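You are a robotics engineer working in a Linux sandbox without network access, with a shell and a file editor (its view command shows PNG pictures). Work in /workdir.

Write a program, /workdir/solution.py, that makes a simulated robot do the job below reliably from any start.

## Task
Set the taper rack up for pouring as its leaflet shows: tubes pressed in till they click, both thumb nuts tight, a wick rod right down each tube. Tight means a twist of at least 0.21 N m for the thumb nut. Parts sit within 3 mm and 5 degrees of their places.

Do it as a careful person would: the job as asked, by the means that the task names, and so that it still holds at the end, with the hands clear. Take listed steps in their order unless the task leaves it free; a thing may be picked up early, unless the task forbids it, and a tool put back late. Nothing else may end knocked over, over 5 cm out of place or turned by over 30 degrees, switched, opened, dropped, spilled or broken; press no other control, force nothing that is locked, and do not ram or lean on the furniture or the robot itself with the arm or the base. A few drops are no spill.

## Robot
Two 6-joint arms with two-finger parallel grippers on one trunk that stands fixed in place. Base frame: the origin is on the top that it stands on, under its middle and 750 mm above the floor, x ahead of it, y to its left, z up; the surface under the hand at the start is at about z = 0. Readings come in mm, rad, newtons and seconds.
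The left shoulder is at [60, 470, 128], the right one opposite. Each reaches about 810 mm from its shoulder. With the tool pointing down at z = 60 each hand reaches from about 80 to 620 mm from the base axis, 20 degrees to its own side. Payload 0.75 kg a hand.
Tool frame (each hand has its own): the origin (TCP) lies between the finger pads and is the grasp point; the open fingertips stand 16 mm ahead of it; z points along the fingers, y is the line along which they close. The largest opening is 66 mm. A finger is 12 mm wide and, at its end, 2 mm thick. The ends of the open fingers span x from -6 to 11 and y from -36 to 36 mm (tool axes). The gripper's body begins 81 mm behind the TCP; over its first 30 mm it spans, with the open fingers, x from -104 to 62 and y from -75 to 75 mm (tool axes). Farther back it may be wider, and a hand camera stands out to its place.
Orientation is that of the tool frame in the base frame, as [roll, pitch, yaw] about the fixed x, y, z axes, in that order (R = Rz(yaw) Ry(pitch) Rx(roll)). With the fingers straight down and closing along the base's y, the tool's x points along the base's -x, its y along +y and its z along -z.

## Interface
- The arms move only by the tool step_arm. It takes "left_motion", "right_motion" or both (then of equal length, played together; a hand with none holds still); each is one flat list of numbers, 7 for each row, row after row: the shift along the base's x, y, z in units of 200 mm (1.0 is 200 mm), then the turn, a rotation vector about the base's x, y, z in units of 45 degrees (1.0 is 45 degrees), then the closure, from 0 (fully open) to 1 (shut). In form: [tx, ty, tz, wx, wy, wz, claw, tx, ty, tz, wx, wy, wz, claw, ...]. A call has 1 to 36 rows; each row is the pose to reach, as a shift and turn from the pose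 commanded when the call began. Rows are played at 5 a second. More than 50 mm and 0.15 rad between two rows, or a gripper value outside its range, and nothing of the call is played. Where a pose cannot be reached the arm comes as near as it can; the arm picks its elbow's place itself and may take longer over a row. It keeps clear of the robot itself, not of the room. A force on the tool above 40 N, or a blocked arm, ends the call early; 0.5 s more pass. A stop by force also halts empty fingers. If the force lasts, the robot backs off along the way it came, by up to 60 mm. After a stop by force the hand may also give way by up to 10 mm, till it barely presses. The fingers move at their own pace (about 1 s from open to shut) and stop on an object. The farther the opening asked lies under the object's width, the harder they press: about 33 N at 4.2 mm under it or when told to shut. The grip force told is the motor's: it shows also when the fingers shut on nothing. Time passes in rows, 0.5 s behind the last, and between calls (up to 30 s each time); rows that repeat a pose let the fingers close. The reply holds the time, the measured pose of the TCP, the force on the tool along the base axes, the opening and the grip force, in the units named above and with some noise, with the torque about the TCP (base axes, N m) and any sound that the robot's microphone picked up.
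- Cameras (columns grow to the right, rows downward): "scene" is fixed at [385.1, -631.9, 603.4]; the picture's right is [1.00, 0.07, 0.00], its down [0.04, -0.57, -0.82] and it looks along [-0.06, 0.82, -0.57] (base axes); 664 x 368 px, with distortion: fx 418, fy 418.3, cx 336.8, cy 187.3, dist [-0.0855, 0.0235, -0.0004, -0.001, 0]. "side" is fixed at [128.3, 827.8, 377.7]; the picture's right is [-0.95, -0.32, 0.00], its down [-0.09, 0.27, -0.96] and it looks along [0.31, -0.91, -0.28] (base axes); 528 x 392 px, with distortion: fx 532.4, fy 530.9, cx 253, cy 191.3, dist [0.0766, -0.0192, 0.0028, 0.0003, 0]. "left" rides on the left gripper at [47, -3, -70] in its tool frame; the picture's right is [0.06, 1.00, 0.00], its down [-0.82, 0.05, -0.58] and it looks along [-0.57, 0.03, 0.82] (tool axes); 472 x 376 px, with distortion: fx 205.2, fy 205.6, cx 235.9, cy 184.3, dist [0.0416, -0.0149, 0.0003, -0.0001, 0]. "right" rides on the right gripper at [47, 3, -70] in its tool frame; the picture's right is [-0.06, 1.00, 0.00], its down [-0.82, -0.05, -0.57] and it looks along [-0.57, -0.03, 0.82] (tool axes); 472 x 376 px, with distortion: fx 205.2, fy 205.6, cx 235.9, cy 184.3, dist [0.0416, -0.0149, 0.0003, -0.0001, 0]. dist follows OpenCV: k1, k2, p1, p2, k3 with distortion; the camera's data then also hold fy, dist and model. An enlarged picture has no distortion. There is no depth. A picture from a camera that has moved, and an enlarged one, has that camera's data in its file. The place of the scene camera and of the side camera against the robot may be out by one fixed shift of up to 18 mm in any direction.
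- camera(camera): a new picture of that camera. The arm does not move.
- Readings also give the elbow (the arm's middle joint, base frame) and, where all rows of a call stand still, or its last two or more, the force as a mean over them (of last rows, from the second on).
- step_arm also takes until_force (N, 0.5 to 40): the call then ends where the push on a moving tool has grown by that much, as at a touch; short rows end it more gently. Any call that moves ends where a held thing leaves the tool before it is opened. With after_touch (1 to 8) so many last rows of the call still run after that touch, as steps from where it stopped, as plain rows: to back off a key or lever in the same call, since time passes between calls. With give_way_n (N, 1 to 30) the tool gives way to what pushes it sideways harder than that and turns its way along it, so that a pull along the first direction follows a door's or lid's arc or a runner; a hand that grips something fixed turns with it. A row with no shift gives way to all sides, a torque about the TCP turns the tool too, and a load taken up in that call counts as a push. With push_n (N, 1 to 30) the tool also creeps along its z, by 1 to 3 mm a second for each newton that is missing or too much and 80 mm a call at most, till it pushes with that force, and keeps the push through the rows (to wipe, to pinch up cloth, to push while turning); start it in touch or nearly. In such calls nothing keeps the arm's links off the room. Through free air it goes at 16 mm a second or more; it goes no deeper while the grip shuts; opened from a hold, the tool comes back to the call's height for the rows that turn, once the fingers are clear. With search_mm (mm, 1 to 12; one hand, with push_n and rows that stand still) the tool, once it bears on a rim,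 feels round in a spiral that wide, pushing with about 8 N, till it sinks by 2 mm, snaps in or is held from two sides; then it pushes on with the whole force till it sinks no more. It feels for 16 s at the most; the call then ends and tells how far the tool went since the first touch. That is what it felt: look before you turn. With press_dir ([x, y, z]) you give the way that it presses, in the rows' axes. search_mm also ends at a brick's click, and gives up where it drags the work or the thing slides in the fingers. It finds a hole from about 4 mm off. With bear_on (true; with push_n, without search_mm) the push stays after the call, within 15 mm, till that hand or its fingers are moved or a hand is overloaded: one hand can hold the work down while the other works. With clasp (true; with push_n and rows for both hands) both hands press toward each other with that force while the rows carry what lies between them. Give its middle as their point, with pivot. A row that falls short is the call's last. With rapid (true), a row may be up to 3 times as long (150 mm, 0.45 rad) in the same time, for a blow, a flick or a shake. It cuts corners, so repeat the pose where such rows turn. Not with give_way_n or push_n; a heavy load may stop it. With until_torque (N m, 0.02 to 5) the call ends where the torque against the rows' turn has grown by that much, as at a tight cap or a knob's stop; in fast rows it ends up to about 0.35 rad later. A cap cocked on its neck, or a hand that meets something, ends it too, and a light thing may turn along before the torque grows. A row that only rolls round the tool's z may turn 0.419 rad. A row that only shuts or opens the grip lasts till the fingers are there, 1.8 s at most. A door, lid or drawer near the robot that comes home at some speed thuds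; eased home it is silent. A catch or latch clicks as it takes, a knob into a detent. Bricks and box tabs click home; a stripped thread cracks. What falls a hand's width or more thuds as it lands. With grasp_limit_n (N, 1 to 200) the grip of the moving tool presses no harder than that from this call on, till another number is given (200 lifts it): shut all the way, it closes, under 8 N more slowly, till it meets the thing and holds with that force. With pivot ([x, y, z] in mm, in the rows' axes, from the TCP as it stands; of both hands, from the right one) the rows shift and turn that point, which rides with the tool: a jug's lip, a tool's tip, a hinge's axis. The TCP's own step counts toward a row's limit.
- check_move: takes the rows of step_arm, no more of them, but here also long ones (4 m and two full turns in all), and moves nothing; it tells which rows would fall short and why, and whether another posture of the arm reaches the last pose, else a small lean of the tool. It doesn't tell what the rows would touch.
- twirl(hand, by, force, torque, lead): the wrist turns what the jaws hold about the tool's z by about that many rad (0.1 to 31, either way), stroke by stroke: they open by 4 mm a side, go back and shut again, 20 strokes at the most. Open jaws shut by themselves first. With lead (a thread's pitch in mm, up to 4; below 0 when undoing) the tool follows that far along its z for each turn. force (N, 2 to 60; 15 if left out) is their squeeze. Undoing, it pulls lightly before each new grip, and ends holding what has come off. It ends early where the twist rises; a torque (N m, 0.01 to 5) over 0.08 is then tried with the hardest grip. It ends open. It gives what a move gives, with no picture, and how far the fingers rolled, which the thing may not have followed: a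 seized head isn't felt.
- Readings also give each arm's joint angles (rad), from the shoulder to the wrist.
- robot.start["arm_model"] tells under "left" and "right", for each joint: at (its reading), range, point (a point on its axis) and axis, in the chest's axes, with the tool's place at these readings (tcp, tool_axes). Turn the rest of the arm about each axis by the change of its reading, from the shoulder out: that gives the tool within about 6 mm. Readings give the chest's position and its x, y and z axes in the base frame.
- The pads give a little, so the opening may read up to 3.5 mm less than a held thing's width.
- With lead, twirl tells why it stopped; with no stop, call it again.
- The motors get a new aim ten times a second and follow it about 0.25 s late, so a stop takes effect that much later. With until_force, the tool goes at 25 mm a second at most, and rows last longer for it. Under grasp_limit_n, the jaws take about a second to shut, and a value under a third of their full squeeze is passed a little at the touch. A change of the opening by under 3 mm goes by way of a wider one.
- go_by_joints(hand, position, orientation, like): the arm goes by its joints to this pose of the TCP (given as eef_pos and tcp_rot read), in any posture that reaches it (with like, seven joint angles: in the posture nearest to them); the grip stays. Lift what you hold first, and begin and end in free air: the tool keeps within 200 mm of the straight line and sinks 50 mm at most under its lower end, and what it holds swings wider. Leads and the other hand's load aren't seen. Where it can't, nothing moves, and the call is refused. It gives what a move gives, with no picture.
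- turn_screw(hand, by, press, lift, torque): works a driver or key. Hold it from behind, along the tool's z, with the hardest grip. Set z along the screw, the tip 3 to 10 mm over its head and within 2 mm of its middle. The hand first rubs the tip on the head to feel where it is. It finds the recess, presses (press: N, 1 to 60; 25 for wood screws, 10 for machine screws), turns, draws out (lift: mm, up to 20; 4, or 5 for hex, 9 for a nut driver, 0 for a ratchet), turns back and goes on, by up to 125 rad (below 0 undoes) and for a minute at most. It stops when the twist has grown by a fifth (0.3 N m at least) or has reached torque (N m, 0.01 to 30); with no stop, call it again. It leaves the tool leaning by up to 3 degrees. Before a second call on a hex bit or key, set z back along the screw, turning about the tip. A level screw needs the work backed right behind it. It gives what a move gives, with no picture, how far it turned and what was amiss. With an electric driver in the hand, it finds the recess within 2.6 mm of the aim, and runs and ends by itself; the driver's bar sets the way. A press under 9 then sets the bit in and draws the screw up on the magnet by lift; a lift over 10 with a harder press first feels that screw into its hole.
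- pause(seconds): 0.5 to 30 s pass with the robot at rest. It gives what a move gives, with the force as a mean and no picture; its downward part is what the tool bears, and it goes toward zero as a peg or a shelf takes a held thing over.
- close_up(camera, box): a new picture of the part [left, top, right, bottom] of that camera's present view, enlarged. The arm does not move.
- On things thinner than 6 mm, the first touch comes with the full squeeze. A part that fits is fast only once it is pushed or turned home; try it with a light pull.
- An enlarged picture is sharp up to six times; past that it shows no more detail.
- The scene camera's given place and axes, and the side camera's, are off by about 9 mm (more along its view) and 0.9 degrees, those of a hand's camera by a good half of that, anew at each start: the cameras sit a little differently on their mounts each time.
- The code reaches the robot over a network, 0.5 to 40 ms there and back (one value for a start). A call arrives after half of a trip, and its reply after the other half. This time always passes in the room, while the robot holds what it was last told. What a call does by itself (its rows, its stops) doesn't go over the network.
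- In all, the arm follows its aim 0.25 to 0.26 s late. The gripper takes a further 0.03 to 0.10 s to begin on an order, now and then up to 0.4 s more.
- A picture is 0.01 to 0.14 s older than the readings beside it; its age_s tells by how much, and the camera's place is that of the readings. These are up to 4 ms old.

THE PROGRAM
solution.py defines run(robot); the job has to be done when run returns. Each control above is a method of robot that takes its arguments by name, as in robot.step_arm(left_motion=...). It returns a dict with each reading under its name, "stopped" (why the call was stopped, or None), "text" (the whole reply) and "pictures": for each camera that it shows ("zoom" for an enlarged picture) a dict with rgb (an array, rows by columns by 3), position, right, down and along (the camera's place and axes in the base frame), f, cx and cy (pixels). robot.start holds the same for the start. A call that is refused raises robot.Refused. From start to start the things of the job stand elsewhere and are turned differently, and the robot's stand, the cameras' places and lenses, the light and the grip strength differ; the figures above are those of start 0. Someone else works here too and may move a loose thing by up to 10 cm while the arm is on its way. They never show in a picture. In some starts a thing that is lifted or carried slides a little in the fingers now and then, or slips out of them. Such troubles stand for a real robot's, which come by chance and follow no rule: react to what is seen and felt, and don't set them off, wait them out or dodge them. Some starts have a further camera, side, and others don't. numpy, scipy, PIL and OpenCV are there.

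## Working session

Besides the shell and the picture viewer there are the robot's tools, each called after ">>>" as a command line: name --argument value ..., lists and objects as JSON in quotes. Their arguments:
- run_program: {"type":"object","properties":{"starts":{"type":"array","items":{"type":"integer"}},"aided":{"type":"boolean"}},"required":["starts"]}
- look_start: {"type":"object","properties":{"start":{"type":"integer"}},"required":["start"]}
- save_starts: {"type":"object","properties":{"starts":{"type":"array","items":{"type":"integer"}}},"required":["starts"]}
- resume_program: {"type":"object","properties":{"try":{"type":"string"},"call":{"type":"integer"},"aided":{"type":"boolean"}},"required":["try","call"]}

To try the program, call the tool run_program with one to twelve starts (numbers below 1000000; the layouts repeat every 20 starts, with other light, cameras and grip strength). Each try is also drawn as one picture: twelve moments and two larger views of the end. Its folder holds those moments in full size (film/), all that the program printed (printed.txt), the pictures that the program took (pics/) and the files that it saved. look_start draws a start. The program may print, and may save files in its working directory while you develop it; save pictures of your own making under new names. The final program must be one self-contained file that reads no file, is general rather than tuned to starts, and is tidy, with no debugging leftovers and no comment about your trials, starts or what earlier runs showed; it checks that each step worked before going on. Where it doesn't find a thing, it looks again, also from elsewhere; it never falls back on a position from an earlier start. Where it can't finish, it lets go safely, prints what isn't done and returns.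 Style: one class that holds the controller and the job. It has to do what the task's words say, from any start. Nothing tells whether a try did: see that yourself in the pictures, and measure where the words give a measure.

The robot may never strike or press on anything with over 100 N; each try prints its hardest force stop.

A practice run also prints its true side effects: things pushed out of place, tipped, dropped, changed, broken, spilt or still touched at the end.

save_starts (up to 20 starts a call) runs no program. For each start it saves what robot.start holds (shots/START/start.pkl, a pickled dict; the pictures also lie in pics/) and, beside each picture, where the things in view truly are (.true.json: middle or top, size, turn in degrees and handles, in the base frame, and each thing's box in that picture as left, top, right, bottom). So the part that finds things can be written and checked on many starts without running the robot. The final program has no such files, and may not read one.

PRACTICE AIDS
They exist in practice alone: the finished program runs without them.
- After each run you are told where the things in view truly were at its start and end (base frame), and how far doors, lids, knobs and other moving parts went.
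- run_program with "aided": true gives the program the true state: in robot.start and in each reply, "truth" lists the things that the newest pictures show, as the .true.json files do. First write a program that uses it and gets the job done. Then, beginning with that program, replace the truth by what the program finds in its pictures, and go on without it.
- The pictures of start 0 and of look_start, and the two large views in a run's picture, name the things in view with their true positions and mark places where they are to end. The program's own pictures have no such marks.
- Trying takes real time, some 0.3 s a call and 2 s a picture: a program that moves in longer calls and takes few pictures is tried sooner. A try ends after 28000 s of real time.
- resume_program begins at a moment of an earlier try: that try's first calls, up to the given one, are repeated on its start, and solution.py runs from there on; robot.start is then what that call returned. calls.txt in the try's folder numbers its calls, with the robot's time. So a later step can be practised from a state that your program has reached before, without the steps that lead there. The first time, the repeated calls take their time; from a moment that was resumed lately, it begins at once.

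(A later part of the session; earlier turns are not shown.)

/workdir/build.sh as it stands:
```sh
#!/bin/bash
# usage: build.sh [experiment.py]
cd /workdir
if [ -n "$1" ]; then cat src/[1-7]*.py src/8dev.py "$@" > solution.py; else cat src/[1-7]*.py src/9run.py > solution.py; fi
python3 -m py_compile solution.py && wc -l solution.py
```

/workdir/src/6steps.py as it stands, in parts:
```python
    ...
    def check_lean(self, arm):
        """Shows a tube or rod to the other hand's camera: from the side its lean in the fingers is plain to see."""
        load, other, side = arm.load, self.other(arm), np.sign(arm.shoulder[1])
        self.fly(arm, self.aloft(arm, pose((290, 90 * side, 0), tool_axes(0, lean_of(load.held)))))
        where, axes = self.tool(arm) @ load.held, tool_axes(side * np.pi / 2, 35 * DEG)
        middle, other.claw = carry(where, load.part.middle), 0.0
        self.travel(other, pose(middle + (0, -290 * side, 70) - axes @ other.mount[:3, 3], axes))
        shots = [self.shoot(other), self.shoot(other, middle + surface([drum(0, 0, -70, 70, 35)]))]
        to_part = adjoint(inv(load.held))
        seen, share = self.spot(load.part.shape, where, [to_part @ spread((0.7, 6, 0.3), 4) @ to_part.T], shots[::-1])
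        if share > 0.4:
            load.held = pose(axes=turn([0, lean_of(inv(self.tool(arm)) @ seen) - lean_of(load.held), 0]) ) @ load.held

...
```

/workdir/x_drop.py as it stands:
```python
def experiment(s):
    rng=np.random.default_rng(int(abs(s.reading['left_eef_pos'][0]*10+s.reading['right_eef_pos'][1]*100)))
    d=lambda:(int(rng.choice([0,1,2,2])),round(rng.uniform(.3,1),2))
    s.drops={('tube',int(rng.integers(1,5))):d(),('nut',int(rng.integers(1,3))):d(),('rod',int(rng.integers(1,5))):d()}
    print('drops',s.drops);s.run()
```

```bash
cd /workdir; cat src/7zrun.py src/8dev.py src/9run.py; cat p1.py | head -30; cat lib.py; cat show.py; cat t5.py t6.py
```

```text
    # The job

    def recover(self):
        """Frees fingers that hold nothing of their own accord, and takes the hands up and away from the mast."""
        for arm in self.arms:
            if not arm.load and not arm.parked:
                self.jaws(arm, self.sense(arm, 'finger_gap') + 12, grasp_limit_n=200)
            self.rise(arm)
            if np.linalg.norm(self.tool(arm)[:2, 3]) < 200:
                self.travel(arm, leaned(arm, pose((90, 0, 0)) @ self.tool(arm)))

    def persist(self, step, tries=8):
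        for attempt in range(1, tries + 1):
            try:
                if attempt > 1:
                    self.recover()
                return step()
            except (RuntimeError, np.linalg.LinAlgError) as mishap:
                if attempt == tries:
                    raise RuntimeError(str(mishap)) from mishap
                print(f'Trying again: {mishap}.')

    def finish(self):
        if self.carrier():
            self.put_back(self.carrier())
        for arm in self.arms:
            self.park(arm)

    def run(self):
        try:
            self.persist(self.survey, 3)
            for step, count in ((self.set_tube, 4), (self.set_trough, 1), (self.set_nut, 2), (self.set_rod, 4)):
                for _ in range(count):
                    self.persist(step)
                    self.persist(self.press_tubes, 3)
        except RuntimeError as mishap:
            print(f'Giving up: {mishap}.')
        try:
            self.recover()
            self.persist(self.finish, 3)
        except RuntimeError as mishap:
            print(f'The hands are not parked: {mishap}.')
        missing = {'tubes to click in': len(HOLES) - min(self.latched, len(self.tubes_in)),
                   'trough to put on': 1 - self.trough_on, 'nuts to tighten': len(POSTS) - len(self.nuts_tight),
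                   'rods to put in': len(HOLES) - len(self.rods_in)}
        left = ', '.join(f'{count} {what}' for what, count in missing.items() if count)
        print(f'Not done: {left}.' if left else 'The rack is set up.')


import pickle,time,traceback
np.set_printoptions(precision=2,suppress=True,linewidth=200)
U6=np.r_[[1/DEG]*3,1,1,1]
class Dev(Job):
    def __init__(s,robot,ck=None):
        s.log=[];s.pics=[];s.t0=time.time();s.n=0;s.fits=[];s.quiet=0;s.cnt={}
        if ck: s.__dict__.update(pickle.loads(ck));s.robot=robot;print('resumed',s.n,robot.start.get('clock'),s.reading['clock'])
        else: Job.__init__(s,robot)
        s.log.append(dict(name='start',kw={},r={k:v for k,v in robot.start.items() if k!='pictures'},n=s.n))
    def say(s,*a):print(f'#{s.n} t{s.reading["clock"]:.0f}',*a)
    def check(s,name):
        s.say('CHECKPOINT',name)
        pickle.dump({k:v for k,v in s.__dict__.items() if k not in('robot','log','pics','fits','t0')},open(f'ck_{name}.pkl','wb'))
    def call(s,name,**kw):
        s.n+=1;r=Job.call(s,name,**kw)
        s.log.append(dict(name=name,kw=kw,r={k:v for k,v in r.items() if k!='pictures'},n=s.n))
        for c,p in r.get('pictures',{}).items():
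            s.pics.append(dict(p,hand=kw.get('camera'),n=s.n,tag=getattr(s,'tag',None),r={k:v for k,v in s.reading.items() if k not in('pictures','text')}))
        s.truths(r)
        if r.get('stopped') or r.get('heard'):s.say('  ',name,'STOP',str(r.get('stopped')).split('; the commanded')[0].replace('the force on the tool changed by as much as was asked','until_force'),'HEARD',r.get('heard'))
        return r
    def shoot(s,arm,points=None):
        sh=Job.shoot(s,arm,points);sh['n']=s.n;s.pics[-1].update(mount=arm.mount,camera=s.camera(sh));return sh
    def fit(s,shape,expected,cov,shots,blockers=()):
        f=Job.fit(s,shape,expected,cov,shots,blockers);s.share=f[1];s.moved=twist_of(inv(expected)@f[0])*U6
        s.fits.append(dict(shape=shape,expected=expected,cov=cov,ns=[x['n'] for x in shots],blockers=blockers,seen=f[0],share=f[1],who=traceback.extract_stack()[-2].name));return f
    def locate(s,thing,shots,*a,**k):
        ok=Job.locate(s,thing,shots,*a,**k);s.say('locate',shots[0]['arm'].hand,thing.name,ok,'%.2f'%s.share,s.state[thing.index]*[1,1,1/DEG],'moved',s.moved);return ok
    def spot(s,*a,**k):
        r=Job.spot(s,*a,**k);s.say('  spot %.2f'%s.share,s.moved);return r
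    def check_load(s,arm,*a,**k):
        r=Job.check_load(s,arm,*a,**k);s.say('  load %.2f'%s.share,s.moved,'tip',s.tip(arm),'lean %.1f'%(lean_of(arm.load.held)/DEG));return r
    def check_lean(s,arm):
        a=lean_of(arm.load.held);Job.check_lean(s,arm);W=s.tool(arm)@arm.load.held
        s.say('  lean %.1f -> %.1f'%(a/DEG,lean_of(arm.load.held)/DEG),'centre',carry(W,arm.load.part.middle),'tilt %.1f'%(np.arccos(W[2,2])/DEG))
    def descend(s,arm,path,f):
        r=Job.descend(s,arm,path,f);s.say('  descend',r,apart(path[-1],s.tool(arm))*U6);return r
    def settle(s,arm,goal,points,*a,**k):
        n=s.n;Job.settle(s,arm,goal,points,*a,**k);s.say('  settle',s.n-n,(carry(s.tool(arm),points)-carry(goal,points)).ravel(),'stretch %.0f tilt %.0f'%(stretch(arm,goal),np.arccos(min(1,-goal[2,2]))/DEG))
    def lift(s,arm,h,*a,**k):
        T=s.tool(arm);Job.lift(s,arm,h,*a,**k);s.say('  lift',h,apart(T,s.tool(arm))*U6,'gap',s.sense(arm,'finger_gap'),'grip',s.sense(arm,'gripper_force'),'F',s.sense(arm,'ft_force'))
    def grasp(s,arm,goal,*a,**k):
        Job.grasp(s,arm,goal,*a,**k);nm=arm.load.part.name;s.cnt[nm]=s.cnt.get(nm,0)+1;s.pending=list(s.drops.get((nm,s.cnt[nm]),()));s.say('  grasp miss',apart(goal,s.tool(arm))*U6,'held',arm.load.held[:3,3])
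    def sink(s,arm,*a,**k):
        T=s.tool(arm);r=Job.sink(s,arm,*a,**k);s.say('  sink',a,apart(T,s.tool(arm))[3:],'F',s.sense(arm,'ft_force'),'latched',s.latched);return r
    def over_stud(s,arm,x,z):
        r=Job.over_stud(s,arm,x,z);s.say('  over stud',z,'%.1f'%r);return r
    def check_seat(s,arm,part,x,z,cov):
        r=Job.check_seat(s,arm,part,x,z,cov);print('seat',part.name,x,None if r is None else carry(inv(s.on_rack(x,z)),r[:3,3]).round(1));return r
    def scan(s,part,point,*a):
        t=time.time();r=Job.scan(s,part,point,*a);s.say('  scan',part.name,point,a,'%.1fs'%(time.time()-t),*['%.2f %s %s;'%(c,carry(w,part.middle).round(),w[:3,2]) for c,w in r[0][:4]]);return r
    def confirm(s,part,point):
        r=Job.confirm(s,part,point);s.say('  confirm',None if r is None else (carry(r,part.middle),r[:3,2]));return r
    def plan_grip(s,arm,part,where,ch):
        t=time.time();r=Job.plan_grip(s,arm,part,where,ch);s.say('  plan_grip',arm.hand,len(ch),'%.1f'%r[0],None if r[1] is None else ('lean %.0f tilt %.0f'%(lean_of(inv(r[1])@where)/DEG,np.arccos(min(1,-r[1][2,2]))/DEG),(inv(where)@r[1])[:3,3]),'%.1fs'%(time.time()-t));return r
    def set_down(s,arm,goal,*a):
        s.say('  set_down',arm.hand,goal[:3,3],goal[:3,2]);r=Job.set_down(s,arm,goal,*a);s.say('  down at',r[:3,3],r[:3,2]);return r
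    drops={};pending=None
    def glide(s,arm,end,pace,**k):
        if arm.load and s.pending:
            s.pending[0]-=1
            if s.pending[0]<0:
                f=s.pending[1];s.pending=None;a=s.angles(arm);Job.glide(s,arm,a+f*(end-a),pace,**k)
                print('forced drop',arm.load.part.name,s.tool(arm)[:3,3].round());s.jaws(arm,arm.load.part.width+20);s.call('pause',seconds=.5);s.jaws(arm,0)
        return Job.glide(s,arm,end,pace,**k)
    def roll(s,arm,angle,*a,**k):
        r=Job.roll(s,arm,angle,*a,**k)
        if angle>0:s.tell(arm,'stroke %.1f'%angle)
        return r
    def tighten(s,arm):
        n=len(s.log);r=Job.tighten(s,arm);print('twist %.3f'%r);s.say('  tighten',[l['r'][arm.hand+'_moment'][2] for l in s.log[n:]],'F',s.sense(arm,'ft_force'));return r
    def persist(s,step,*a,**k):
        def wrapped():
            if step.__name__!='press_tubes' or s.latched<len(s.tubes_in):s.say('=====',step.__name__)
            return step()
        return Job.persist(s,wrapped,*a,**k)
    def truths(s,r):
        for t in r.get('truth',[]):
            k=(t['name'],tuple(t['centre']),t['tilt'])
            if k not in s.__dict__.setdefault('seen_truth',set()):
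                s.seen_truth.add(k)
                if s.n>40:print('      TRUE',t['name'],t['centre'],t['yaw'],t['tilt'],t['foot_top_z'])
    def tell(s,a,tag):
        s.say('  ',tag,'F',s.sense(a,'ft_force'),'M',s.sense(a,'moment'),'gap',s.sense(a,'finger_gap'))
    def true(s,*names):
        for t in s.call('camera',camera='scene').get('truth',[]):
            if t['name'] in names:print('   TRUE',t['name'],t['centre'],t['yaw'],t['tilt'],t['foot_top_z'])
    def save(s):
        for p in s.pics:p['rgb']=cv2.imencode('.png',p['rgb'])[1]
        pickle.dump(s.log,open('log.pkl','wb'));pickle.dump(s.pics,open('pics.pkl','wb'));pickle.dump(s.fits,open('fits.pkl','wb'))
CK=None
def run(robot):
    import io,contextlib
    s=Dev(robot,CK);out=io.StringIO();res='ok'
    with contextlib.redirect_stdout(out):
        try: res=experiment(s) or res
        except Exception as e: print(traceback.format_exc());res=repr(e)
    open('out.txt','w').write(out.getvalue());s.save();print(res,'wall %.0f clock %.0f'%(time.time()-s.t0,s.reading['clock']),'latched',s.latched,*[l for l in out.getvalue().split('\n') if l[:1].isalpha() and not l.startswith('seat')],sep=' | ')


def run(robot):
    Job(robot).run()
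import re
def sub(f,a,b):
    s=open(f).read();assert s.count(a)==1,(f,a,s.count(a));open(f,'w').write(s.replace(a,b))
def between(f,a,b,new):
    s=open(f).read();i=s.index(a);j=s.index(b,i) if b else len(s);open(f,'w').write(s[:i]+new+s[j:])
import pickle,time,glob,sys,json
exec(compile(''.join(open(_f).read() for _f in sorted(glob.glob('/workdir/src/[1-7]*.py'))),'src','exec'))
from mont import mont
np.set_printoptions(precision=2,suppress=True,linewidth=200)
def gam(p,g=.7):return np.ascontiguousarray((255*(p['rgb'][:,:,::-1]/255.)**g).astype('u1'))
def rd(r,h):return pose(r[h+'_eef_pos'],Rotation.from_euler('xyz',r[h+'_tcp_rot']).as_matrix())
def load(run):return pickle.load(open(f'/workdir/runs/{run}/log.pkl','rb')),pickle.load(open(f'/workdir/runs/{run}/pics.pkl','rb'))
def load(run):
    P=pickle.load(open(f'/workdir/runs/{run}/pics.pkl','rb'))
    for p in P:
        if p['rgb'].ndim<3:p['rgb']=cv2.imdecode(p['rgb'],1)
    return pickle.load(open(f'/workdir/runs/{run}/log.pkl','rb')),P
def shot_of(p):
    s=dict(p,image=p['rgb'].astype('f4'),zoom=p['f']/205.2);s['mask']=finger_mask(s,p['mount'],p['r'][p['hand']+'_finger_gap']);return s
def draw(p,items,s=2):
    im=cv2.resize(gam(p,.65),None,fx=s,fy=s,interpolation=cv2.INTER_CUBIC)
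    for (shape,seen,bl),col in zip(items,[(0,255,0),(255,0,255),(255,255,0),(0,0,255),(0,255,255)]*9):
        X=carry(seen,visible_edges(shape,seen,bl)[0]);X=X[in_view(p,X)]
        for u in pixels(p,X):cv2.circle(im,(int(round((u[0]+.5)*s-.5)),int(round((u[1]+.5)*s-.5))),1,col,-1)
    cv2.putText(im,str(p['n']),(5,25),0,.9,(0,255,255),2);return im
def show(run,ns,cols=3,w=620,out='pics/m.png'):
    L,P=load(run);F=pickle.load(open(f'/workdir/runs/{run}/fits.pkl','rb'))
    return [draw(shot_of(p),[(f['shape'],f['seen'],f['blockers']) for f in F if p['n'] in f['ns']]) if 'mount' in p else gam(p) for p in P if p['n'] in ns]
def ofit(shape,e,cov,shots,bl=()):
    rng=np.random.default_rng(0)
    st=[e]+search(shape,e,cov,shots[0],bl,rng);b=max((refine(shape,x,e,cov,shots[:1],bl) for x in st),key=lambda f:f[1])
    return refine(shape,b[0],e,cov,shots,bl)
def tune(mk,x0,cases,steps=(.5,.25,.1)):
    x=np.array(x0,float);sc=lambda x:np.mean([refine(mk(*x),st,e,c,sh,bl)[1] for st,e,c,sh,bl in cases]);b=sc(x);print('start',b)
    for d in steps:
        for _ in range(4):
            imp=0
            for i in range(len(x)):
                for sg in(1,-1):
                    y=x.copy();y[i]+=sg*d;v=sc(y)
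                    if v>b+1e-4:x,b,imp=y,v,1
            if not imp:break
    print(x,b);return x
def trace(run,a,b,h):
    for l in pickle.load(open(f'/workdir/runs/{run}/log.pkl','rb')):
        r=l['r'];m=l['kw'].get(h+'_motion')
        if a<=l['n']<=b and m:print(l['n'],len(m)//7,np.array(m[-7:-4])*200,'%.2f'%m[-1],r[h+'_eef_pos'],r[h+'_ft_force'],r[h+'_finger_gap'],r[h+'_joint angles'],r.get('heard') or '',r.get('stopped') or '',[k for k in r if not k.startswith(('left_','right_','chest','text','stopped','clock','heard','left j','right j'))])
from lib import *
# show.py run n,n,n [run n,n ...]
ims=sum([show(r,[int(x) for x in ns.split(',')]) for r,ns in zip(sys.argv[1::2],sys.argv[2::2])],[])
c=min(3,len(ims)) if len(ims)!=4 else 2
mont(ims,'pics/m.png',c,{1:900,2:700,3:560}[c])
from lay import *
def fake(s):
    st=pickle.load(open(f'shots/{s}/start.pkl','rb'));j=Job(SimpleNamespace(start=st))
    def put(t,x,y,yaw):j.state[t.index]=x,y,yaw*DEG;t.pose=j.where(t)
    for t,n in((j.rack,'rack base'),(j.trough,'pouring trough')):r=truth(s,n)[0];put(t,*r['centre'][:2],r['yaw'])
    for t,n in((j.tube_block,'mould tube'),(j.rod_block,'wick rod')):r=truth(s,n);put(t,*np.mean([q['centre'][:2] for q in r],0),r[0]['yaw'])
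    for t,r in zip(j.nuts,truth(s,'thumb nut')):put(t,*r['centre'][:2],0)
    return j
def over(self,where):
    posts,holes=(carry(where,[(x,0,0) for x in xs]) for xs in (POSTS,HOLES));rods=self.where(self.rod_block)[:3,3]
    return np.array([np.min([reach(a,posts) for a in self.arms],0).max(),reach(self.left,holes).max(),np.min([np.maximum(reach(a,holes),reach(a,rods)+35) for a in self.arms],0).max()])
if __name__=='__main__':
  for s in range(20):
    j=fake(s);P=j.obstacles(but=j.rack);here=j.state[j.rack.index];tm=[j.where(j.trough)[:3,3]]
    out=[over(j,flat(*here))]
    for D,A in((45,27),(130,60)):
        C=[np.array([x,y,a*DEG]) for x in range(-130,131,10) for y in range(-130,131,10) for a in range(-60,61,6) if np.hypot(x,y)<=D and abs(a)<=A]
        cost=[np.maximum(over(j,flat(*(here+c)))-(535,590,635),0)@(2,1,1)+.12*np.hypot(*c[:2])+abs(c[2])/DEG*.2 for c in C]
        g0=footprint_gap(j.rack,flat(*here),P).min();t0=footprint_gap(j.rack,flat(*here),tm)[0]
        for k in np.argsort(cost):
            c=C[k]
            if min(footprint_gap(j.rack,flat(*(here+c*f)),P).min() for f in(.25,.5,.75,1))>=min(18,g0) and footprint_gap(j.rack,flat(*(here+c)),tm)[0]>=min(t0,65):break
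        out+=[c*(1,1,1/DEG),over(j,flat(*(here+c)))]
    print(s,*[o.round().astype(int) for o in out],'gap %.0f trough %.0f'%(g0,t0))
from t5 import *
for s in map(int,sys.argv[1:]):
    j=fake(s);j.rack.home=j.where(j.rack);t0=time.time();o=''
    j.area=np.percentile(j.obstacles()[:,:2],(0,100),0)
    for _ in range(3):
        p=j.plan_swing()
        if p is None:break
        x,p=p;a=min(j.arms,key=lambda a:j.plan_post(a,x)[0]);c,g=j.plan_post(a,x)
        d=apart(j.where(j.rack),p)[[3,4,2]];j.state[j.rack.index]+=d;j.rack.pose=p;o+='%s %s t%.0f c%.1f '%((d*(1,1,1/DEG)).round(),a.hand[0],np.arccos(-g[2,2])/DEG,c)
    def parts(block,z):
        R=[];t0=time.time();part=block.part;a0=j.nearest_arm(j.where(block)[:3,3]);done=[]
        holes=sorted(HOLES,key=lambda x:-reach(a0,carry(j.where(j.rack),(x,0,0))))
        while holes:
            a,t=j.plan_fetch(block,holes[0]);c,x,g=j.plan_hole(a,part,holes,t,part.holds[0])
            alt=[j.plan_hole(b,part,holes,55,part.holds[:2][-1])[0] for b in j.arms]
            c2,k,pk=j.plan_pick(a,part,[j.where(block)@pose(sl) for sl in block.filled],t);block.filled.pop(k);j.add_to_rack(part,x,z);holes.remove(x)
            R+=['%s%.0f/%.1f+%.1f[%.0f,%.0f]'%(a.hand[0],t,c,c2,*alt)]
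        return ' '.join(R)+' %.1fs'%(time.time()-t0)
    T=parts(j.tube_block,TUBE_TOP)
    a,pk=j.plan_trough(j.arms,j.where(j.trough));P=j.obstacles(but=j.trough);tr='%s t%.0f room %.0f'%(a.hand[0],np.arccos(-pk[2,2])/DEG,clearance(pk,60,P));j.trough.pose=None;j.add_to_rack(TROUGH,0,SHOULDER_TOP)
    N=[]
    for x in POSTS:
        a=j.nearest_arm(carry(j.where(j.rack),(x,0,0)));N+=[a.hand[0]+'%.0f'%reach(a,carry(j.where(j.rack),(x,0,0)))+str([round(float(j.plan_nut(a,n,[0])[0]),1) for n in j.nuts if n.pose is not None])]
    for n in j.nuts:n.pose=None
    print(s,o,'trough',tr,'nuts',*N,'\n   tubes',T,'\n   rods',parts(j.rod_block,ROD_TOP))
```

```bash
cd /workdir; export OMP_NUM_THREADS=1 OPENBLAS_NUM_THREADS=1; sed -i 's/, 0\]) ) @ load.held/, 0])) @ load.held/' src/6steps.py; ./build.sh x_drop.py; python3 t6.py 5 8 12; ls runs | tail -5
```

```text
1973 solution.py
5  trough l t0 room 15 nuts l360[0.0, inf] r528[inf, 15.0] 
   tubes l0/0.0+1.6[2,2] l0/0.1+1.4[2,5] l0/0.2+1.9[2,19] l0/0.2+1.7[4,19] 11.5s 
   rods l25/0.6+3.6[2,2] r45/1.3+3.3[2,2] r35/1.1+3.0[2,2] r25/0.9+3.0[2,2] 8.5s
8  trough l t0 room 52 nuts l429[0.0, inf] r540[inf, 0.2] 
   tubes l10/0.2+2.3[2,2] l0/0.2+1.8[2,5] l0/0.2+2.3[3,7] l0/0.2+2.0[4,19] 11.2s 
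   rods r50/1.9+3.6[2,2] r50/1.2+3.7[2,1] r35/1.2+3.3[2,2] r30/0.8+3.3[2,2] 7.2s
12 [-39. -16. -19.] l t30 c0.8  trough l t0 room 4 nuts r553[inf, 0.0] l412[0.0, inf] 
   tubes l10/0.5+2.0[2,2] l0/0.2+1.7[2,4] l0/0.0+2.1[2,5] l0/0.0+1.9[4,17] 11.5s 
   rods r50/1.5+3.8[2,1] r40/1.4+3.5[2,2] r35/1.1+3.5[2,2] r30/0.8+3.5[2,2] 8.0s
019_start17
019_start3
020_start1
020_start5
020_start8
```

>>> run_program --starts '[5,8]' --aided true

```text
start 5: the program ran to its end; ended at 2118 s after 1252 calls; force stops 0; side effects: none; picture: runs/021_start5/film.png
truly, at the start (base frame, mm): rack base middle [316.0, 111.0, 59.0], turned -94.0 degrees; wick rod middle [332.0, -141.0, 71.0], turned 89.0 degrees; wick rod middle [334.0, -86.0, 71.0], turned 89.0 degrees; wick rod middle [279.0, -83.0, 71.0], turned 89.0 degrees; wick rod middle [276.0, -139.0, 71.0], turned 89.0 degrees; pouring trough middle [207.0, 136.0, 10.0], turned -99.0 degrees; mould tube middle [356.0, 323.0, 59.0], turned 64.0 degrees; mould tube middle [381.0, 373.0, 59.0], turned 64.0 degrees; mould tube middle [330.0, 398.0, 59.0], turned 64.0 degrees; mould tube middle [306.0, 347.0, 59.0], turned 64.0 degrees; thumb nut middle [111.0, 297.0, 8.0], turned -121.0 degrees; thumb nut middle [206.0, -141.0, 8.0], turned 165.0 degrees; lantern post middle [420.0, -390.0, 69.0], turned -90.0 degrees; lantern post middle [360.0, -390.0, 69.0], turned -90.0 degrees; lantern post middle [420.0, -330.0, 69.0], turned -90.0 degrees; lantern post middle [360.0, -330.0, 69.0], turned -90.0 degrees
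truly, at the end (base frame, mm): rack base middle [316.0, 112.0, 59.0], turned -94.0 degrees; wick rod middle [332.0, -141.0, 71.0], turned 89.0 degrees; wick rod middle [334.0, -86.0, 71.0], turned 89.0 degrees; wick rod middle [279.0, -83.0, 71.0], turned 89.0 degrees; wick rod middle [276.0, -139.0, 71.0], turned 89.0 degrees; pouring trough middle [317.0, 112.0, 108.0], turned -94.0 degrees; mould tube middle [321.0, 171.0, 57.0], turned 22.0 degrees; mould tube middle [318.0, 132.0, 57.0], turned -22.0 degrees; mould tube middle [312.0, 52.0, 57.0], turned -167.0 degrees; mould tube middle [315.0, 92.0, 57.0], turned 15.0 degrees; thumb nut middle [325.0, 226.0, 114.0], turned -16.0 degrees; thumb nut middle [206.0, -141.0, 8.0], turned 165.0 degrees; lantern post middle [360.0, -390.0, 69.0], turned -90.0 degrees; lantern post middle [360.0, -330.0, 69.0], turned -90.0 degrees; lantern post middle [420.0, -390.0, 69.0], turned -90.0 degrees; lantern post middle [420.0, -330.0, 69.0], turned -90.0 degrees
ok | wall 4610 clock 2118 | latched | 0 | drops {('tube', 1): (1, 0.73), ('nut', 1): (1, 0.93), ('rod', 4): (0, 0.47)} | forced drop tube [334. 396. 211.] | Trying again: the tube has left the fingers. | forced drop nut [106. 292. 172.] | Trying again: the nut has left the fingers. | twist -0.010 | twist -0.005 | twist -0.020 | twist -0.025 | twist -0.025 | twist 0.010 | twist -0.020 | Trying again: the nut does not get tight. | twist 0.025 | twist -0.025 | twist -0.010 | twist 0.000 | twist -0.040 | twist -0.035 | twist -0.020 | twist -0.010 | twist -0.015 | twist -0.010 | twist 0.015 | twist -0.035 | twist -0.010 | twist 0.000 | Trying again: the nut does not get tight. | twist -0.030 | twist -0.005 | twist -0.030 | twist -0.010 | twist 0.005 | twist -0.030 |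 twist 0.010 | twist -0.010 | twist -0.035 | twist -0.025 | twist -0.020 | twist -0.010 | twist -0.005 | twist 0.005 | Trying again: the nut does not get tight. | Trying again: the hand met something in its way. | twist -0.010 | twist -0.025 | twist -0.020 | twist -0.015 | twist -0.025 | twist -0.010 | twist -0.005 | twist -0.010 | twist 0.025 | twist -0.010 | twist -0.015 | twist -0.005 | twist -0.025 | twist -0.015 | Trying again: the nut does not get tight. | Trying again: the hand met something in its way. | twist -0.025 | twist -0.010 | twist -0.020 | twist -0.010 | twist 0.005 | twist -0.005 | twist -0.020 | twist -0.025 | twist -0.015 | twist 0.000 | twist -0.035 | twist 0.005 | twist -0.015 | twist -0.005 | Giving up: the nut does not get tight. | Not done: 4 tubes to click in, 2 nuts to tighten, 4 rods to put in.

start 8: the program ran to its end; ended at 2805 s after 1686 calls; force stops 0; side effects: none; picture: runs/021_start8/film.png
truly, at the start (base frame, mm): rack base middle [384.0, 81.0, 59.0], turned -93.0 degrees; wick rod middle [463.0, -213.0, 71.0], turned 99.0 degrees; wick rod middle [455.0, -158.0, 71.0], turned 99.0 degrees; wick rod middle [401.0, -164.0, 71.0], turned 99.0 degrees; wick rod middle [407.0, -220.0, 71.0], turned 99.0 degrees; pouring trough middle [224.0, 75.0, 10.0], turned -130.0 degrees; mould tube middle [430.0, 294.0, 59.0], turned 73.0 degrees; mould tube middle [447.0, 347.0, 59.0], turned 73.0 degrees; mould tube middle [394.0, 364.0, 59.0], turned 73.0 degrees; mould tube middle [377.0, 311.0, 59.0], turned 73.0 degrees; thumb nut middle [214.0, 266.0, 8.0], turned 80.0 degrees; thumb nut middle [301.0, -182.0, 8.0], turned 162.0 degrees; tube block middle [412.0, 329.0, 11.0], turned -107.0 degrees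; rod block middle [432.0, -189.0, 20.0], turned -81.0 degrees; taper rack leaflet middle [642.0, 25.0, 133.0], turned -91.0 degrees; lantern post middle [410.0, -380.0, 69.0], turned -90.0 degrees
truly, at the end (base frame, mm): rack base middle [384.0, 81.0, 59.0], turned -93.0 degrees; wick rod middle [463.0, -213.0, 71.0], turned 99.0 degrees; wick rod middle [455.0, -158.0, 71.0], turned 99.0 degrees; wick rod middle [401.0, -164.0, 71.0], turned 99.0 degrees; wick rod middle [407.0, -220.0, 71.0], turned 99.0 degrees; pouring trough middle [383.0, 80.0, 108.0], turned -94.0 degrees; mould tube middle [387.0, 141.0, 57.0], turned 24.0 degrees; mould tube middle [385.0, 101.0, 57.0], turned 67.0 degrees; mould tube middle [380.0, 21.0, 57.0], turned 64.0 degrees; mould tube middle [382.0, 61.0, 57.0], turned 32.0 degrees; thumb nut middle [391.0, 195.0, 114.0], turned 51.0 degrees; thumb nut middle [377.0, -34.0, 114.0], turned -96.0 degrees; lantern post middle [410.0, -380.0, 69.0], turned -90.0 degrees; lantern post middle [410.0, -440.0, 69.0], turned -90.0 degrees; lantern roof middle [295.0, -420.0, 32.0], turned -85.0 degrees; lantern post middle [470.0, -380.0, 69.0], turned -90.0 degrees
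ok | wall 5828 clock 2805 | latched | 4 | drops {('tube', 3): (0, 0.56), ('nut', 2): (1, 0.78), ('rod', 4): (0, 0.77)} | forced drop tube [453. 346. 117.] | twist 0.225 | forced drop nut [ 310. -178.  156.] | Trying again: the nut has left the fingers. | twist -0.035 | twist -0.020 | twist -0.015 | twist -0.005 | twist -0.005 | twist -0.030 | Trying again: the nut does not get tight. | twist -0.020 | twist -0.035 | twist -0.020 | twist -0.045 | twist -0.030 | twist -0.010 | twist -0.005 | twist -0.020 | twist -0.035 | twist -0.010 | twist -0.015 | twist -0.020 | twist -0.025 | twist -0.005 | Trying again: the nut does not get tight. | twist -0.020 | twist -0.025 | twist -0.040 | twist 0.010 | twist 0.010 | twist -0.015 | twist -0.025 | twist -0.005 | twist -0.040 | twist -0.025 | twist -0.025 | twist -0.020 | twist -0.035 | twist -0.015 | Trying again: the nut does not get tight. | twist 0.000 | twist -0.005 | twist -0.025 | twist -0.020 | twist -0.010 | twist -0.050 | twist -0.025 | twist 0.005 | twist -0.005 | twist -0.025 | twist -0.025 | twist -0.010 | twist -0.025 | twist -0.015 | Trying again: the nut does not get tight. | twist -0.005 | twist -0.040 | twist -0.025 | twist -0.005 | twist -0.035 | twist -0.035 | twist -0.025 | twist -0.015 | twist 0.005 | twist -0.040 | twist -0.030 | twist -0.020 | twist 0.000 | twist -0.050 | Trying again: the nut does not get tight. | twist -0.005 | twist -0.020 | twist -0.010 | twist -0.015 | twist -0.040 | twist -0.005 | twist -0.015 | twist -0.030 | twist -0.040 | twist -0.005 | twist -0.025 | twist -0.020 | twist -0.010 | twist -0.015 | Trying again: the nut does not get tight. | twist 0.010 | twist -0.015 | twist -0.020 | twist -0.040 | twist -0.030 | twist -0.015 | twist -0.030 | twist -0.040 | twist -0.015 | twist -0.020 |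 twist -0.025 | twist -0.020 | twist -0.025 | twist -0.030 | Giving up: the nut does not get tight. | Not done: 1 nuts to tighten, 4 rods to put in.
```

```bash
cd /workdir; grep -n -v "TRUE" runs/021_start5/out.txt | grep -n "" | sed -n 1,200p | cut -c1-220 | cut -d: -f3-
```

```text
drops {('tube', 1): (1, 0.73), ('nut', 1): (1, 0.93), ('rod', 4): (0, 0.47)}
#0 t0 ===== survey
#15 t17 locate left rack True 0.89 [312.63 111.14  84.25] moved [-0.45  0.91  0.31  1.61 -7.08  0.51]
#17 t21 locate left tube block True 0.93 [341.68 360.11  62.59] moved [ 0.22 -0.01  2.76  4.5   2.32 -0.57]
#18 t21   spot 0.78 [ 0.19 -0.29  0.   -0.52 -0.25 -0.13]
#18 t21   spot 0.80 [-0.08 -0.25  0.   -0.44  0.05 -0.02]
#18 t21   spot 0.81 [-0.01  0.08 -0.   -0.16  0.02 -0.07]
#18 t21   spot 0.83 [ 0.33 -0.07 -0.   -0.16 -0.41 -0.03]
#22 t29 locate right rack True 0.90 [314.04 109.47  83.77] moved [ 0.84 -2.02 -1.33 10.95  0.19  4.49]
#24 t34 locate right rod block True 0.96 [ 304.46 -113.64   86.53] moved [ 0.04  0.17  2.45  4.68  0.99 -1.76]
#25 t34   spot 0.77 [-1.59 -0.45 -0.   -0.87  2.68  0.12]
#25 t34   spot 0.86 [-1.87  1.2   0.    2.13  3.42  0.14]
#25 t34   spot 0.79 [ 0.02  1.53 -0.    2.91 -0.04  0.11]
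#25 t34   spot 0.82 [-1.08 -0.17  0.   -0.29  1.98  0.03]
#28 t42 locate left trough True 0.90 [204.14 133.77  79.37] moved [ 0.01 -0.03  1.4   2.65 -3.74  0.47]
#31 t51 locate right nut True 0.88 [ 204.65 -141.04   -0.  ] moved [0.   0.01 0.02 0.65 1.06 0.06]
#34 t60 locate left nut True 0.88 [107.87 294.81   0.04] moved [-0.01 -0.    0.05 -0.2  -2.95 -0.31]
#34 t60 ===== set_tube
#37 t68 locate left tube block True 0.93 [342.91 359.98  62.37] moved [ 0.31  0.01  0.02 -0.28  0.71 -0.27]
#37 t68   spot 0.77 [-0.04 -0.25 -0.   -0.53  0.18 -0.17]
#37 t68   spot 0.81 [-0.33 -0.26 -0.   -0.39  0.57 -0.06]
#37 t68   spot 0.79 [-0.26  0.1   0.   -0.14  0.53 -0.09]
#37 t68   spot 0.80 [ 0.08 -0.04 -0.   -0.14  0.07  0.01]
#41 t74   spot 0.76 [ 0.28 -0.05  0.   -0.61  0.95 -0.11]
#42 t76   settle 1 [ 0.66  0.6  -0.14] stretch 342 tilt 0
#44 t80   grasp miss [ 0.06  0.23 -0.27 -1.84 -0.78 -0.02] held [ -0.82   0.01 -14.91]
#45 t82   lift 45 [-0.03  0.15  0.03  0.13 -0.26 44.8 ] gap 21.1 grip 33.2 F [ 0.7 -0.1 -2.8]
forced drop tube [334. 396. 211.]
#47 t85    step_arm STOP None HEARD thud
Trying again: the tube has left the fingers.
#50 t89 ===== set_tube
#53 t94 locate left tube block True 0.82 [343.18 359.91  62.37] moved [ 0.2   0.    0.    0.06  0.4  -0.22]
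#53 t94   spot 0.76 [-0.07 -0.29 -0.   -0.6   0.23 -0.17]
#53 t94   spot 0.78 [-0.41 -0.28  0.   -0.44  0.68 -0.04]
#53 t94   spot 0.20 [-0.72 -0.43  0.   -0.77  1.61 -0.05]
#53 t94   spot 0.82 [ 0.04 -0.01  0.   -0.1   0.13  0.01]
#57 t105   scan tube [335.15 394.     0.  ] (350, 150) 17.4s 0.31 [287. 420.  24.] [-0.88  0.39 -0.26]; 0.24 [282. 410.  22.] [ 0.84 -0.45  0.31]; 0.23 [265. 421.  11.] [-0.93  0.38 -0.02]; 0.22 [292. 347.  71.] [ 
#61 t116   scan tube [287.47 419.73  24.42] (230, 25) 16.7s 0.34 [286. 411.  22.] [-0.87  0.37 -0.32]; 0.29 [277. 415.  18.] [ 0.88 -0.37  0.31]; 0.21 [283. 415.  32.] [-0.9   0.43 -0.04];
#61 t116   spot 0.85 [-0.01  0.13  0.   -4.95 -1.23  1.61]
#61 t116   spot 0.90 [-0.04 -0.38  0.   -4.17  1.26  0.88]
#61 t116   spot 0.64 [ 0.21  0.51 -0.    4.85  4.9   7.04]
#61 t116   spot 0.73 [-0.03 -0.36 -0.   -2.74 -0.74 -0.77]
#61 t116   spot 0.76 [-1.26  6.51  0.    6.75  1.45 -0.14]
#61 t116   spot 0.68 [-5.72  4.61  0.    5.47  9.53 -1.15]
#61 t116   confirm (array([283.47, 411.98,  25.71]), array([-0.87,  0.37, -0.32]))
#61 t116   plan_grip left 12 inf None 0.0s
#61 t116   plan_grip right 12 inf None 0.0s
#61 t116   plan_grip left 100 6.4 ('lean -85 tilt 26', array([-12.78,   2.72, -56.86])) 0.3s
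#61 t116   plan_grip right 100 inf None 0.2s
#65 t127   spot 0.89 [-0.06 -0.71 -0.   -2.18  0.97  0.06]
#66 t130   settle 1 [-0.08 -0.19  0.23] stretch 200 tilt 26
#68 t134   grasp miss [ 0.31  0.13 -0.15 -0.41 -0.46  1.11] held [57.88 -0.17  7.12]
#69 t136   lift 45 [-0.53 -0.12  0.18 -1.02 -0.96 45.87] gap 20.0 grip 32.4 F [ 0.3 -0.5 -3.1]
#69 t136   set_down left [136.58 204.86  23.65] [-0.04 -0.09 -1.  ]
#75 t160   settle 3 [-0.72  0.2  -0.9 ] stretch 283 tilt 6
#76 t162    step_arm STOP stopped in row 11 (left hand): until_force HEARD None
#76 t162   sink (28, 5) [  0.26  -0.69 -11.93] F [-0.3  0.8  4.3] latched 0
#78 t166   lift 45 [-0.   -0.04 -0.26  0.55 -1.32 48.31] gap 36.1 grip 0.0 F [-1.1  0.1 -2.5]
#78 t166   down at [158.05 256.94  13.12] [0.38 0.92 0.  ]
#83 t173   scan tube [140.   213.11   0.  ] (350, 150) 16.7s 0.36 [133. 216.   8.] [0.4  0.92 0.01]; 0.32 [135. 222.  11.] [-0.41 -0.91  0.01]; 0.25 [143. 208.   9.] [-0.33 -0.95 -0.  ]; 0.24 [237. 106.  12.] [-0.1
#87 t185   scan tube [132.79 215.94   8.5 ] (230, 25) 20.3s 0.32 [138. 212.   6.] [0.37 0.93 0.02]; 0.29 [142. 220.   6.] [-0.38 -0.92 -0.01];
#87 t185   spot 0.86 [ 0.43  2.34  0.   -3.16  0.03  0.82]
#87 t185   spot 0.76 [-0.14  0.07 -0.   -5.01  2.23  0.36]
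#87 t185   spot 0.77 [-0.07 -4.04 -0.   -6.23 -0.33 -2.7 ]
#87 t185   spot 0.74 [ 0.2  -1.08 -0.   -5.33 -2.18 -1.87]
#87 t185   confirm (array([137.4 , 212.84,  10.81]), array([0.38, 0.93, 0.  ]))
#87 t185   plan_grip left 12 2.5 ('lean 55 tilt 35', array([ -4.5 ,   0.  , -22.85])) 0.1s
#87 t185   plan_grip right 12 inf None 0.0s
#91 t198   spot 0.85 [-0.05  0.41  0.   -0.42  0.16  2.73]
#92 t200   settle 1 [-0.03 -0.35  0.43] stretch 200 tilt 35
#94 t204   grasp miss [-0.28  0.06  0.11  2.77  2.18  0.05] held [-20.77  -0.02  -9.63]
#95 t206   lift 45 [ 0.36  0.15 -0.47 -2.65  0.11 44.93] gap 20.7 grip 33.0 F [ 0.6 -0.8 -2.8]
#100 t218   spot 0.82 [-0.14  0.04 -0.12  5.45 -2.62 -3.02]
#100 t218   lean 55.1 -> 55.2 centre [291.41  89.52 197.92] tilt 2.5
#105 t231 locate left rack True 0.90 [312.56 109.46  85.13] moved [-0.91 -1.11  0.59  0.74 -1.36  1.69]
#105 t231   load 0.84 [ 0.28  0.79 -0.    1.57 -0.26 -0.  ] tip [57.89  0.29 45.4 ] lean 56.0
#107 t239   settle 1 [-0.22 -0.35  0.19] stretch 342 tilt 56
#108 t242    step_arm STOP stopped in row 16 (left hand): until_force HEARD snap
#108 t242   sink (26, 9) [  1.53  -0.07 -15.54] F [-1.1  1.2  1.2] latched 1
#110 t246   lift 45 [-1.16 -0.1  -0.22 -1.2  -2.26 53.8 ] gap 30.0 grip 0.1 F [ 0.6 -1.2 -1. ]
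#110 t246 ===== set_tube
#114 t254 locate left tube block True 0.92 [342.25 359.5   63.77] moved [ 0.03 -0.01 -0.03  0.26  0.39 -0.3 ]
#114 t254   spot 0.74 [-0.03 -0.3  -0.   -0.55  0.19 -0.16]
#114 t254   spot 0.77 [-0.39 -0.22 -0.   -0.36  0.62 -0.02]
#114 t254   spot 0.10 [ 0.21 -0.31 -0.   -0.61 -0.45 -0.02]
#114 t254   spot 0.80 [ 0.06 -0.02  0.   -0.1   0.09 -0.02]
#118 t258   spot 0.78 [ 0.18  0.09  0.   -0.97 -0.22  0.83]
#120 t264   settle 2 [ 0.92 -0.07  0.64] stretch 338 tilt 0
#122 t267   grasp miss [ 0.18  0.31  0.   -1.27 -0.95 -0.24] held [ -0.73  -0.03 -16.07]
#123 t269   lift 45 [ 0.17 -0.23  0.14 -0.79 -0.56 46.23] gap 20.9 grip 32.6 F [ 1.2  0.4 -2.2]
#128 t279 locate left rack True 0.85 [313.42 109.26  85.06] moved [-0.09 -0.05 -0.05  0.18 -1.12  0.29]
#128 t279   load 0.85 [-0.08 -0.57 -0.   -0.33  0.44  0.2 ] tip [-1.34  0.78 79.72] lean -0.6
#131 t288   settle 3 [0.21 0.22 1.72] stretch 492 tilt 1
#132 t292    step_arm STOP stopped in row 15 (left hand): until_force HEARD snap
#132 t292   sink (26, 9) [  0.07   0.14 -17.02] F [ 0.8  0.1 -3.7] latched 2
#134 t295   lift 45 [-0.53 -0.53 -0.11  1.39 -3.02 50.28] gap 30.0 grip 0.1 F [ 1.1  0.1 -2.7]
#134 t295 ===== set_tube
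#138 t301 locate left tube block True 0.90 [342.31 358.96  63.73] moved [ 0.12  0.    0.01 -0.22  0.18 -0.04]
#138 t301   spot 0.80 [-0.07 -0.26 -0.   -0.5   0.24 -0.18]
#138 t301   spot 0.12 [ 0.31 -0.09 -0.   -0.17 -0.62 -0.  ]
#138 t301   spot 0.10 [-0.06 -0.01 -0.   -0.01  0.12 -0.  ]
#138 t301   spot 0.80 [0.05 0.06 0.   0.01 0.12 0.  ]
#142 t307   spot 0.71 [-0.01  0.09  0.    0.72  1.25 -0.35]
#143 t310   settle 1 [ 0.13 -0.69 -0.07] stretch 387 tilt 0
#145 t314   grasp miss [-0.16  0.57 -0.23 -0.57  1.48 -1.74] held [  0.42   0.   -16.39]
#146 t316   lift 45 [ 0.03 -0.13  0.41 -0.21  0.19 45.76] gap 21.0 grip 32.9 F [ 0.8 -0.8 -2. ]
#151 t327 locate left rack True 0.83 [313.45 109.06  85.05] moved [ 0.03 -0.01  0.01 -0.11  0.14  0.17]
#151 t327   load 0.85 [-0.54  0.11  0.   -0.19  0.46  0.68] tip [-0.38 -0.58 78.92] lean -0.8
#156 t340   settle 5 [-0.04  0.28 -0.12] stretch 463 tilt 1
#157 t343    step_arm STOP stopped in row 15 (left hand): until_force HEARD snap
#157 t343   sink (26, 9) [ -0.03   0.24 -15.01] F [ 0.3 -2.1  1.6] latched 3
#159 t347   lift 45 [-0.63 -0.54  0.01  1.71 -1.93 49.51] gap 29.9 grip 0.1 F [-0.3 -0.2 -2.2]
#159 t347 ===== set_tube
#163 t352 locate left tube block True 0.90 [342.61 358.8   63.74] moved [ 0.2  -0.02  0.04 -0.    0.4   0.01]
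#163 t352   spot 0.78 [-0.17 -0.2  -0.   -0.32  0.44 -0.13]
#163 t352   spot 0.14 [-0.    0.24 -0.    0.45  0.01  0.01]
#163 t352   spot 0.12 [-0.15 -0.36  0.   -0.72  0.3  -0.04]
#163 t352   spot 0.08 [-0.39 -0.09 -0.   -0.19  0.75 -0.06]
#167 t356   spot 0.75 [-0.07  0.09  0.    0.33  0.68  0.06]
#169 t360   settle 2 [-0.53 -0.09  1.07] stretch 384 tilt 0
#171 t364   grasp miss [ 0.18  0.04  0.33  0.91  1.31 -0.94] held [  0.95   0.01 -16.  ]
#172 t366   lift 45 [-0.01 -0.02  0.01  0.02  0.25 43.97] gap 20.6 grip 32.6 F [ 1.   0.3 -2.6]
#177 t376 locate left rack True 0.81 [312.76 109.92  85.14] moved [-0.15  0.24  0.07  0.12  0.3   0.69]
#177 t376   load 0.84 [-0.22  0.46  0.    0.15  0.03  0.81] tip [ 0.25 -0.67 79.18] lean -0.4
#180 t384   settle 3 [ 0.34 -0.04  0.37] stretch 434 tilt 1
#181 t387    step_arm STOP stopped in row 15 (left hand): until_force HEARD snap
#181 t387   sink (26, 9) [ -0.74   0.05 -15.52] F [ 1.4 -1.7 -4.2] latched 4
#183 t391   lift 45 [ 0.61 -0.04 -0.04  1.43  0.67 50.88] gap 30.1 grip 0.1 F [ 0.   0.4 -2.5]
#183 t391 ===== set_trough
#187 t396 locate left trough True 0.90 [203.56 133.59  80.81] moved [ 0.01  0.16  0.04 -0.11 -0.33  0.5 ]
#191 t404   spot 0.80 [ 0.    0.12 -0.07  0.05  0.63 -0.39]
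#194 t412   settle 3 [ 1.02  0.55 -1.2 ] stretch 387 tilt 0
#196 t416   grasp miss [ 0.23 -0.11 -0.22  0.13  1.02 -0.23] held [-1.08 -0.03 21.16]
#197 t418   lift 45 [ 0.54  0.17  0.24  0.13 -0.11 43.57] gap 49.9 grip 32.4 F [ 0.5 -0.3 -3.5]
#201 t424 locate left rack True 0.85 [312.64 110.29  85.22] moved [-0.15  0.16  0.05 -0.51 -0.72 -0.58]
#201 t424   load 0.74 [-0.12  0.32 -0.15  0.15 -0.02  0.04] tip [-0.93 -0.01 21.12] lean -0.7
#206 t439   settle 3 [ 0.3  -0.69 -1.22  0.21 -0.68 -1.23] stretch 492 tilt 1
#207 t442   sink (18, 6) [ -0.44   0.45 -16.7 ] F [1.4 0.4 0.7] latched 4
#209 t445   lift 45 [-0.03 -0.23  0.02  0.3  -0.14 46.52] gap 61.8 grip 0.1 F [ 1.1 -0.9 -2.2]
#211 t445   spot 0.83 [-0.02  0.13  0.04 -0.13 -0.08 -0.2 ]
seat trough 0 [-0.1 -0.1 -0.2]
#211 t445 ===== set_nut
#214 t449 locate left nut True 0.80 [107.68 294.57   0.02] moved [ 0.02  0.01 -0.02  0.78 -0.09  0.39]
#217 t452   spot 0.79 [ 0.14  0.03 -0.   -0.81  1.07  0.74]
#219 t457   settle 2 [ 0.27 -0.53 -0.52] stretch 221 tilt 0
#221 t461   grasp miss [ 0.21 -0.05  0.18 -0.43  1.93  0.74] held [-0.8  -0.03 20.5 ]
#222 t463   lift 45 [ 0.27 -0.14  0.14 -1.03  1.21 44.6 ] gap 26.1 grip 33.3 F [ 0.6 -0.6 -3.2]
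forced drop nut [106. 292. 172.]
#224 t466    step_arm STOP None HEARD thud
Trying again: the nut has left the fingers.
#227 t469 ===== set_nut
#232 t477   scan nut [106.7 288.7   0. ] (350, 150) 15.1s 0.51 [123. 323.   1.] [-0. -0.  1.]; 0.49 [123. 323.   2.] [-0.  0. -1.];
#238 t488   scan nut [123.44 323.16   0.9 ] (230, 25) 19.1s 0.29 [124. 322.   7.] [-0. -0.  1.]; 0.24 [122. 325.   9.] [-0.02 -0.03 -1.  ];
#238 t488   spot 0.62 [ 3.04  0.28  0.    0.26  1.5  -1.28]
#238 t488   spot 0.83 [ 0.48  0.52  0.    2.4  -2.86 -2.02]
#238 t488   spot 0.54 [ 1.71  1.04  0.   -0.44 -0.57  0.29]
#238 t488   spot 0.67 [ 0.29 -1.13 -0.   -0.14 -0.33 -0.16]
#238 t488   confirm (array([122.52, 322.77,   5.68]), array([-0.02,  0.03,  1.  ]))
#241 t494 locate left nut True 0.77 [123.29 324.68   0.15] moved [ 0.   -0.03  0.17  0.67  2.55 -0.37]
#244 t498   spot 0.68 [ 0.1   0.13 -0.   -1.09 -0.03 -1.93]
#246 t502   settle 2 [-1.03 -0.36  0.81] stretch 201 tilt 0
#248 t506   grasp miss [ 0.37 -0.16  0.43 -0.21 -0.53 -2.24] held [ 0.72 -0.12 20.19]
#249 t508   lift 45 [ 0.11  0.03  0.13 -0.74  1.19 44.24] gap 26.1 grip 32.9 F [ 0.7  1.  -3.5]
#254 t514 locate left rack True 0.83 [311.99 110.39  85.3 ] moved [-0.11 -0.06  0.06  0.52  0.38  0.28]
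#255 t514   load 0.70 [-0.06 -0.18 -0.    0.1   0.21 -2.12] tip [ 0.86  0.04 22.31] lean -0.2
#259 t524   settle 3 [-0.34 -0.5   0.2 ] stretch 420 tilt 0
#260 t529   sink (14, 6, 0.8) [  0.16   0.53 -14.6 ] F [-0.5  0.1  0.6] latched 4
#260 t529   over stud 118.0 -10.4
#262 t532    stroke 3.5 F [-0.3 -0.2 -0.2] M [ 0.    0.   -0.01] gap 26.6
#264 t536   over stud 117.31284853320074 -6.3
#267 t542    stroke 5.6 F [ 1.1 -0.3  0.2] M [-0.01  0.    0.02] gap 27.6
#269 t547   over stud 116.1991618189152 -5.1
#272 t553    stroke 5.6 F [ 0.9 -2.4 -0.5] M [0.05 0.04 0.01] gap 26.9
#274 t557   over stud 115.08507721727193 -3.6
#277 t563    stroke 5.6 F [-0.3 -0.9  0. ] M [-0.02 -0.03 -0.01] gap 26.9
#279 t568   over stud 113.97079367194979 -1.2
#282 t574    stroke 5.6 F [ 0.7 -0.8  0.2] M [-0.04 -0.02  0.01] gap 27.4
#284 t578   over stud 112.85670907030652 1.4
#287 t585    stroke 5.6 F [-0.2 -0.3  0.3] M [0.01 0.05 0.03] gap 27.2
#289 t589   over stud 111.74242552498438 1.3
#292 t595    stroke 5.6 F [-0.2 -0.3  0.6] M [0.07 0.07 0.  ] gap 26.8
#294 t600   over stud 110.62873881069885 1.6
#297 t606    stroke 5.6 F [ 0.  -0.1  1.9] M [0.06 0.07 0.02] gap 27.5
#299 t610   over stud 110.5 1.0
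twist -0.010
#306 t620   tighten [0.03, 0.04, 0.01, 0.04, 0.01] F [-1.3  0.5 -0.4]
#308 t622   over stud 110.5 0.6
#311 t628    stroke 5.6 F [ 0.8 -0.7  0.5] M [-0.07 -0.02  0.02] gap 27.6
#313 t633   over stud 110.5 -0.5
twist -0.005
#320 t642   tighten [-0.01, 0.05, -0.02, 0.04, 0.01] F [ 0.  -0.2  2. ]
#322 t644   over stud 110.5 -0.7
#325 t650    stroke 5.6 F [ 0.8 -0.4  0.4] M [ 0.05  0.1  -0.03] gap 27.5
#327 t655   over stud 110.5 -0.4
twist -0.020
#334 t664   tighten [0.0, 0.0, 0.03, 0.03, 0.02] F [ 0.2 -1.3 -0.7]
#336 t666   over stud 110.5 -0.3
#339 t672    stroke 5.6 F [-0.1 -1.4  0.3] M [ 0.04  0.1  -0.02] gap 27.6
#341 t677   over stud 110.5 0.3
twist -0.025
```

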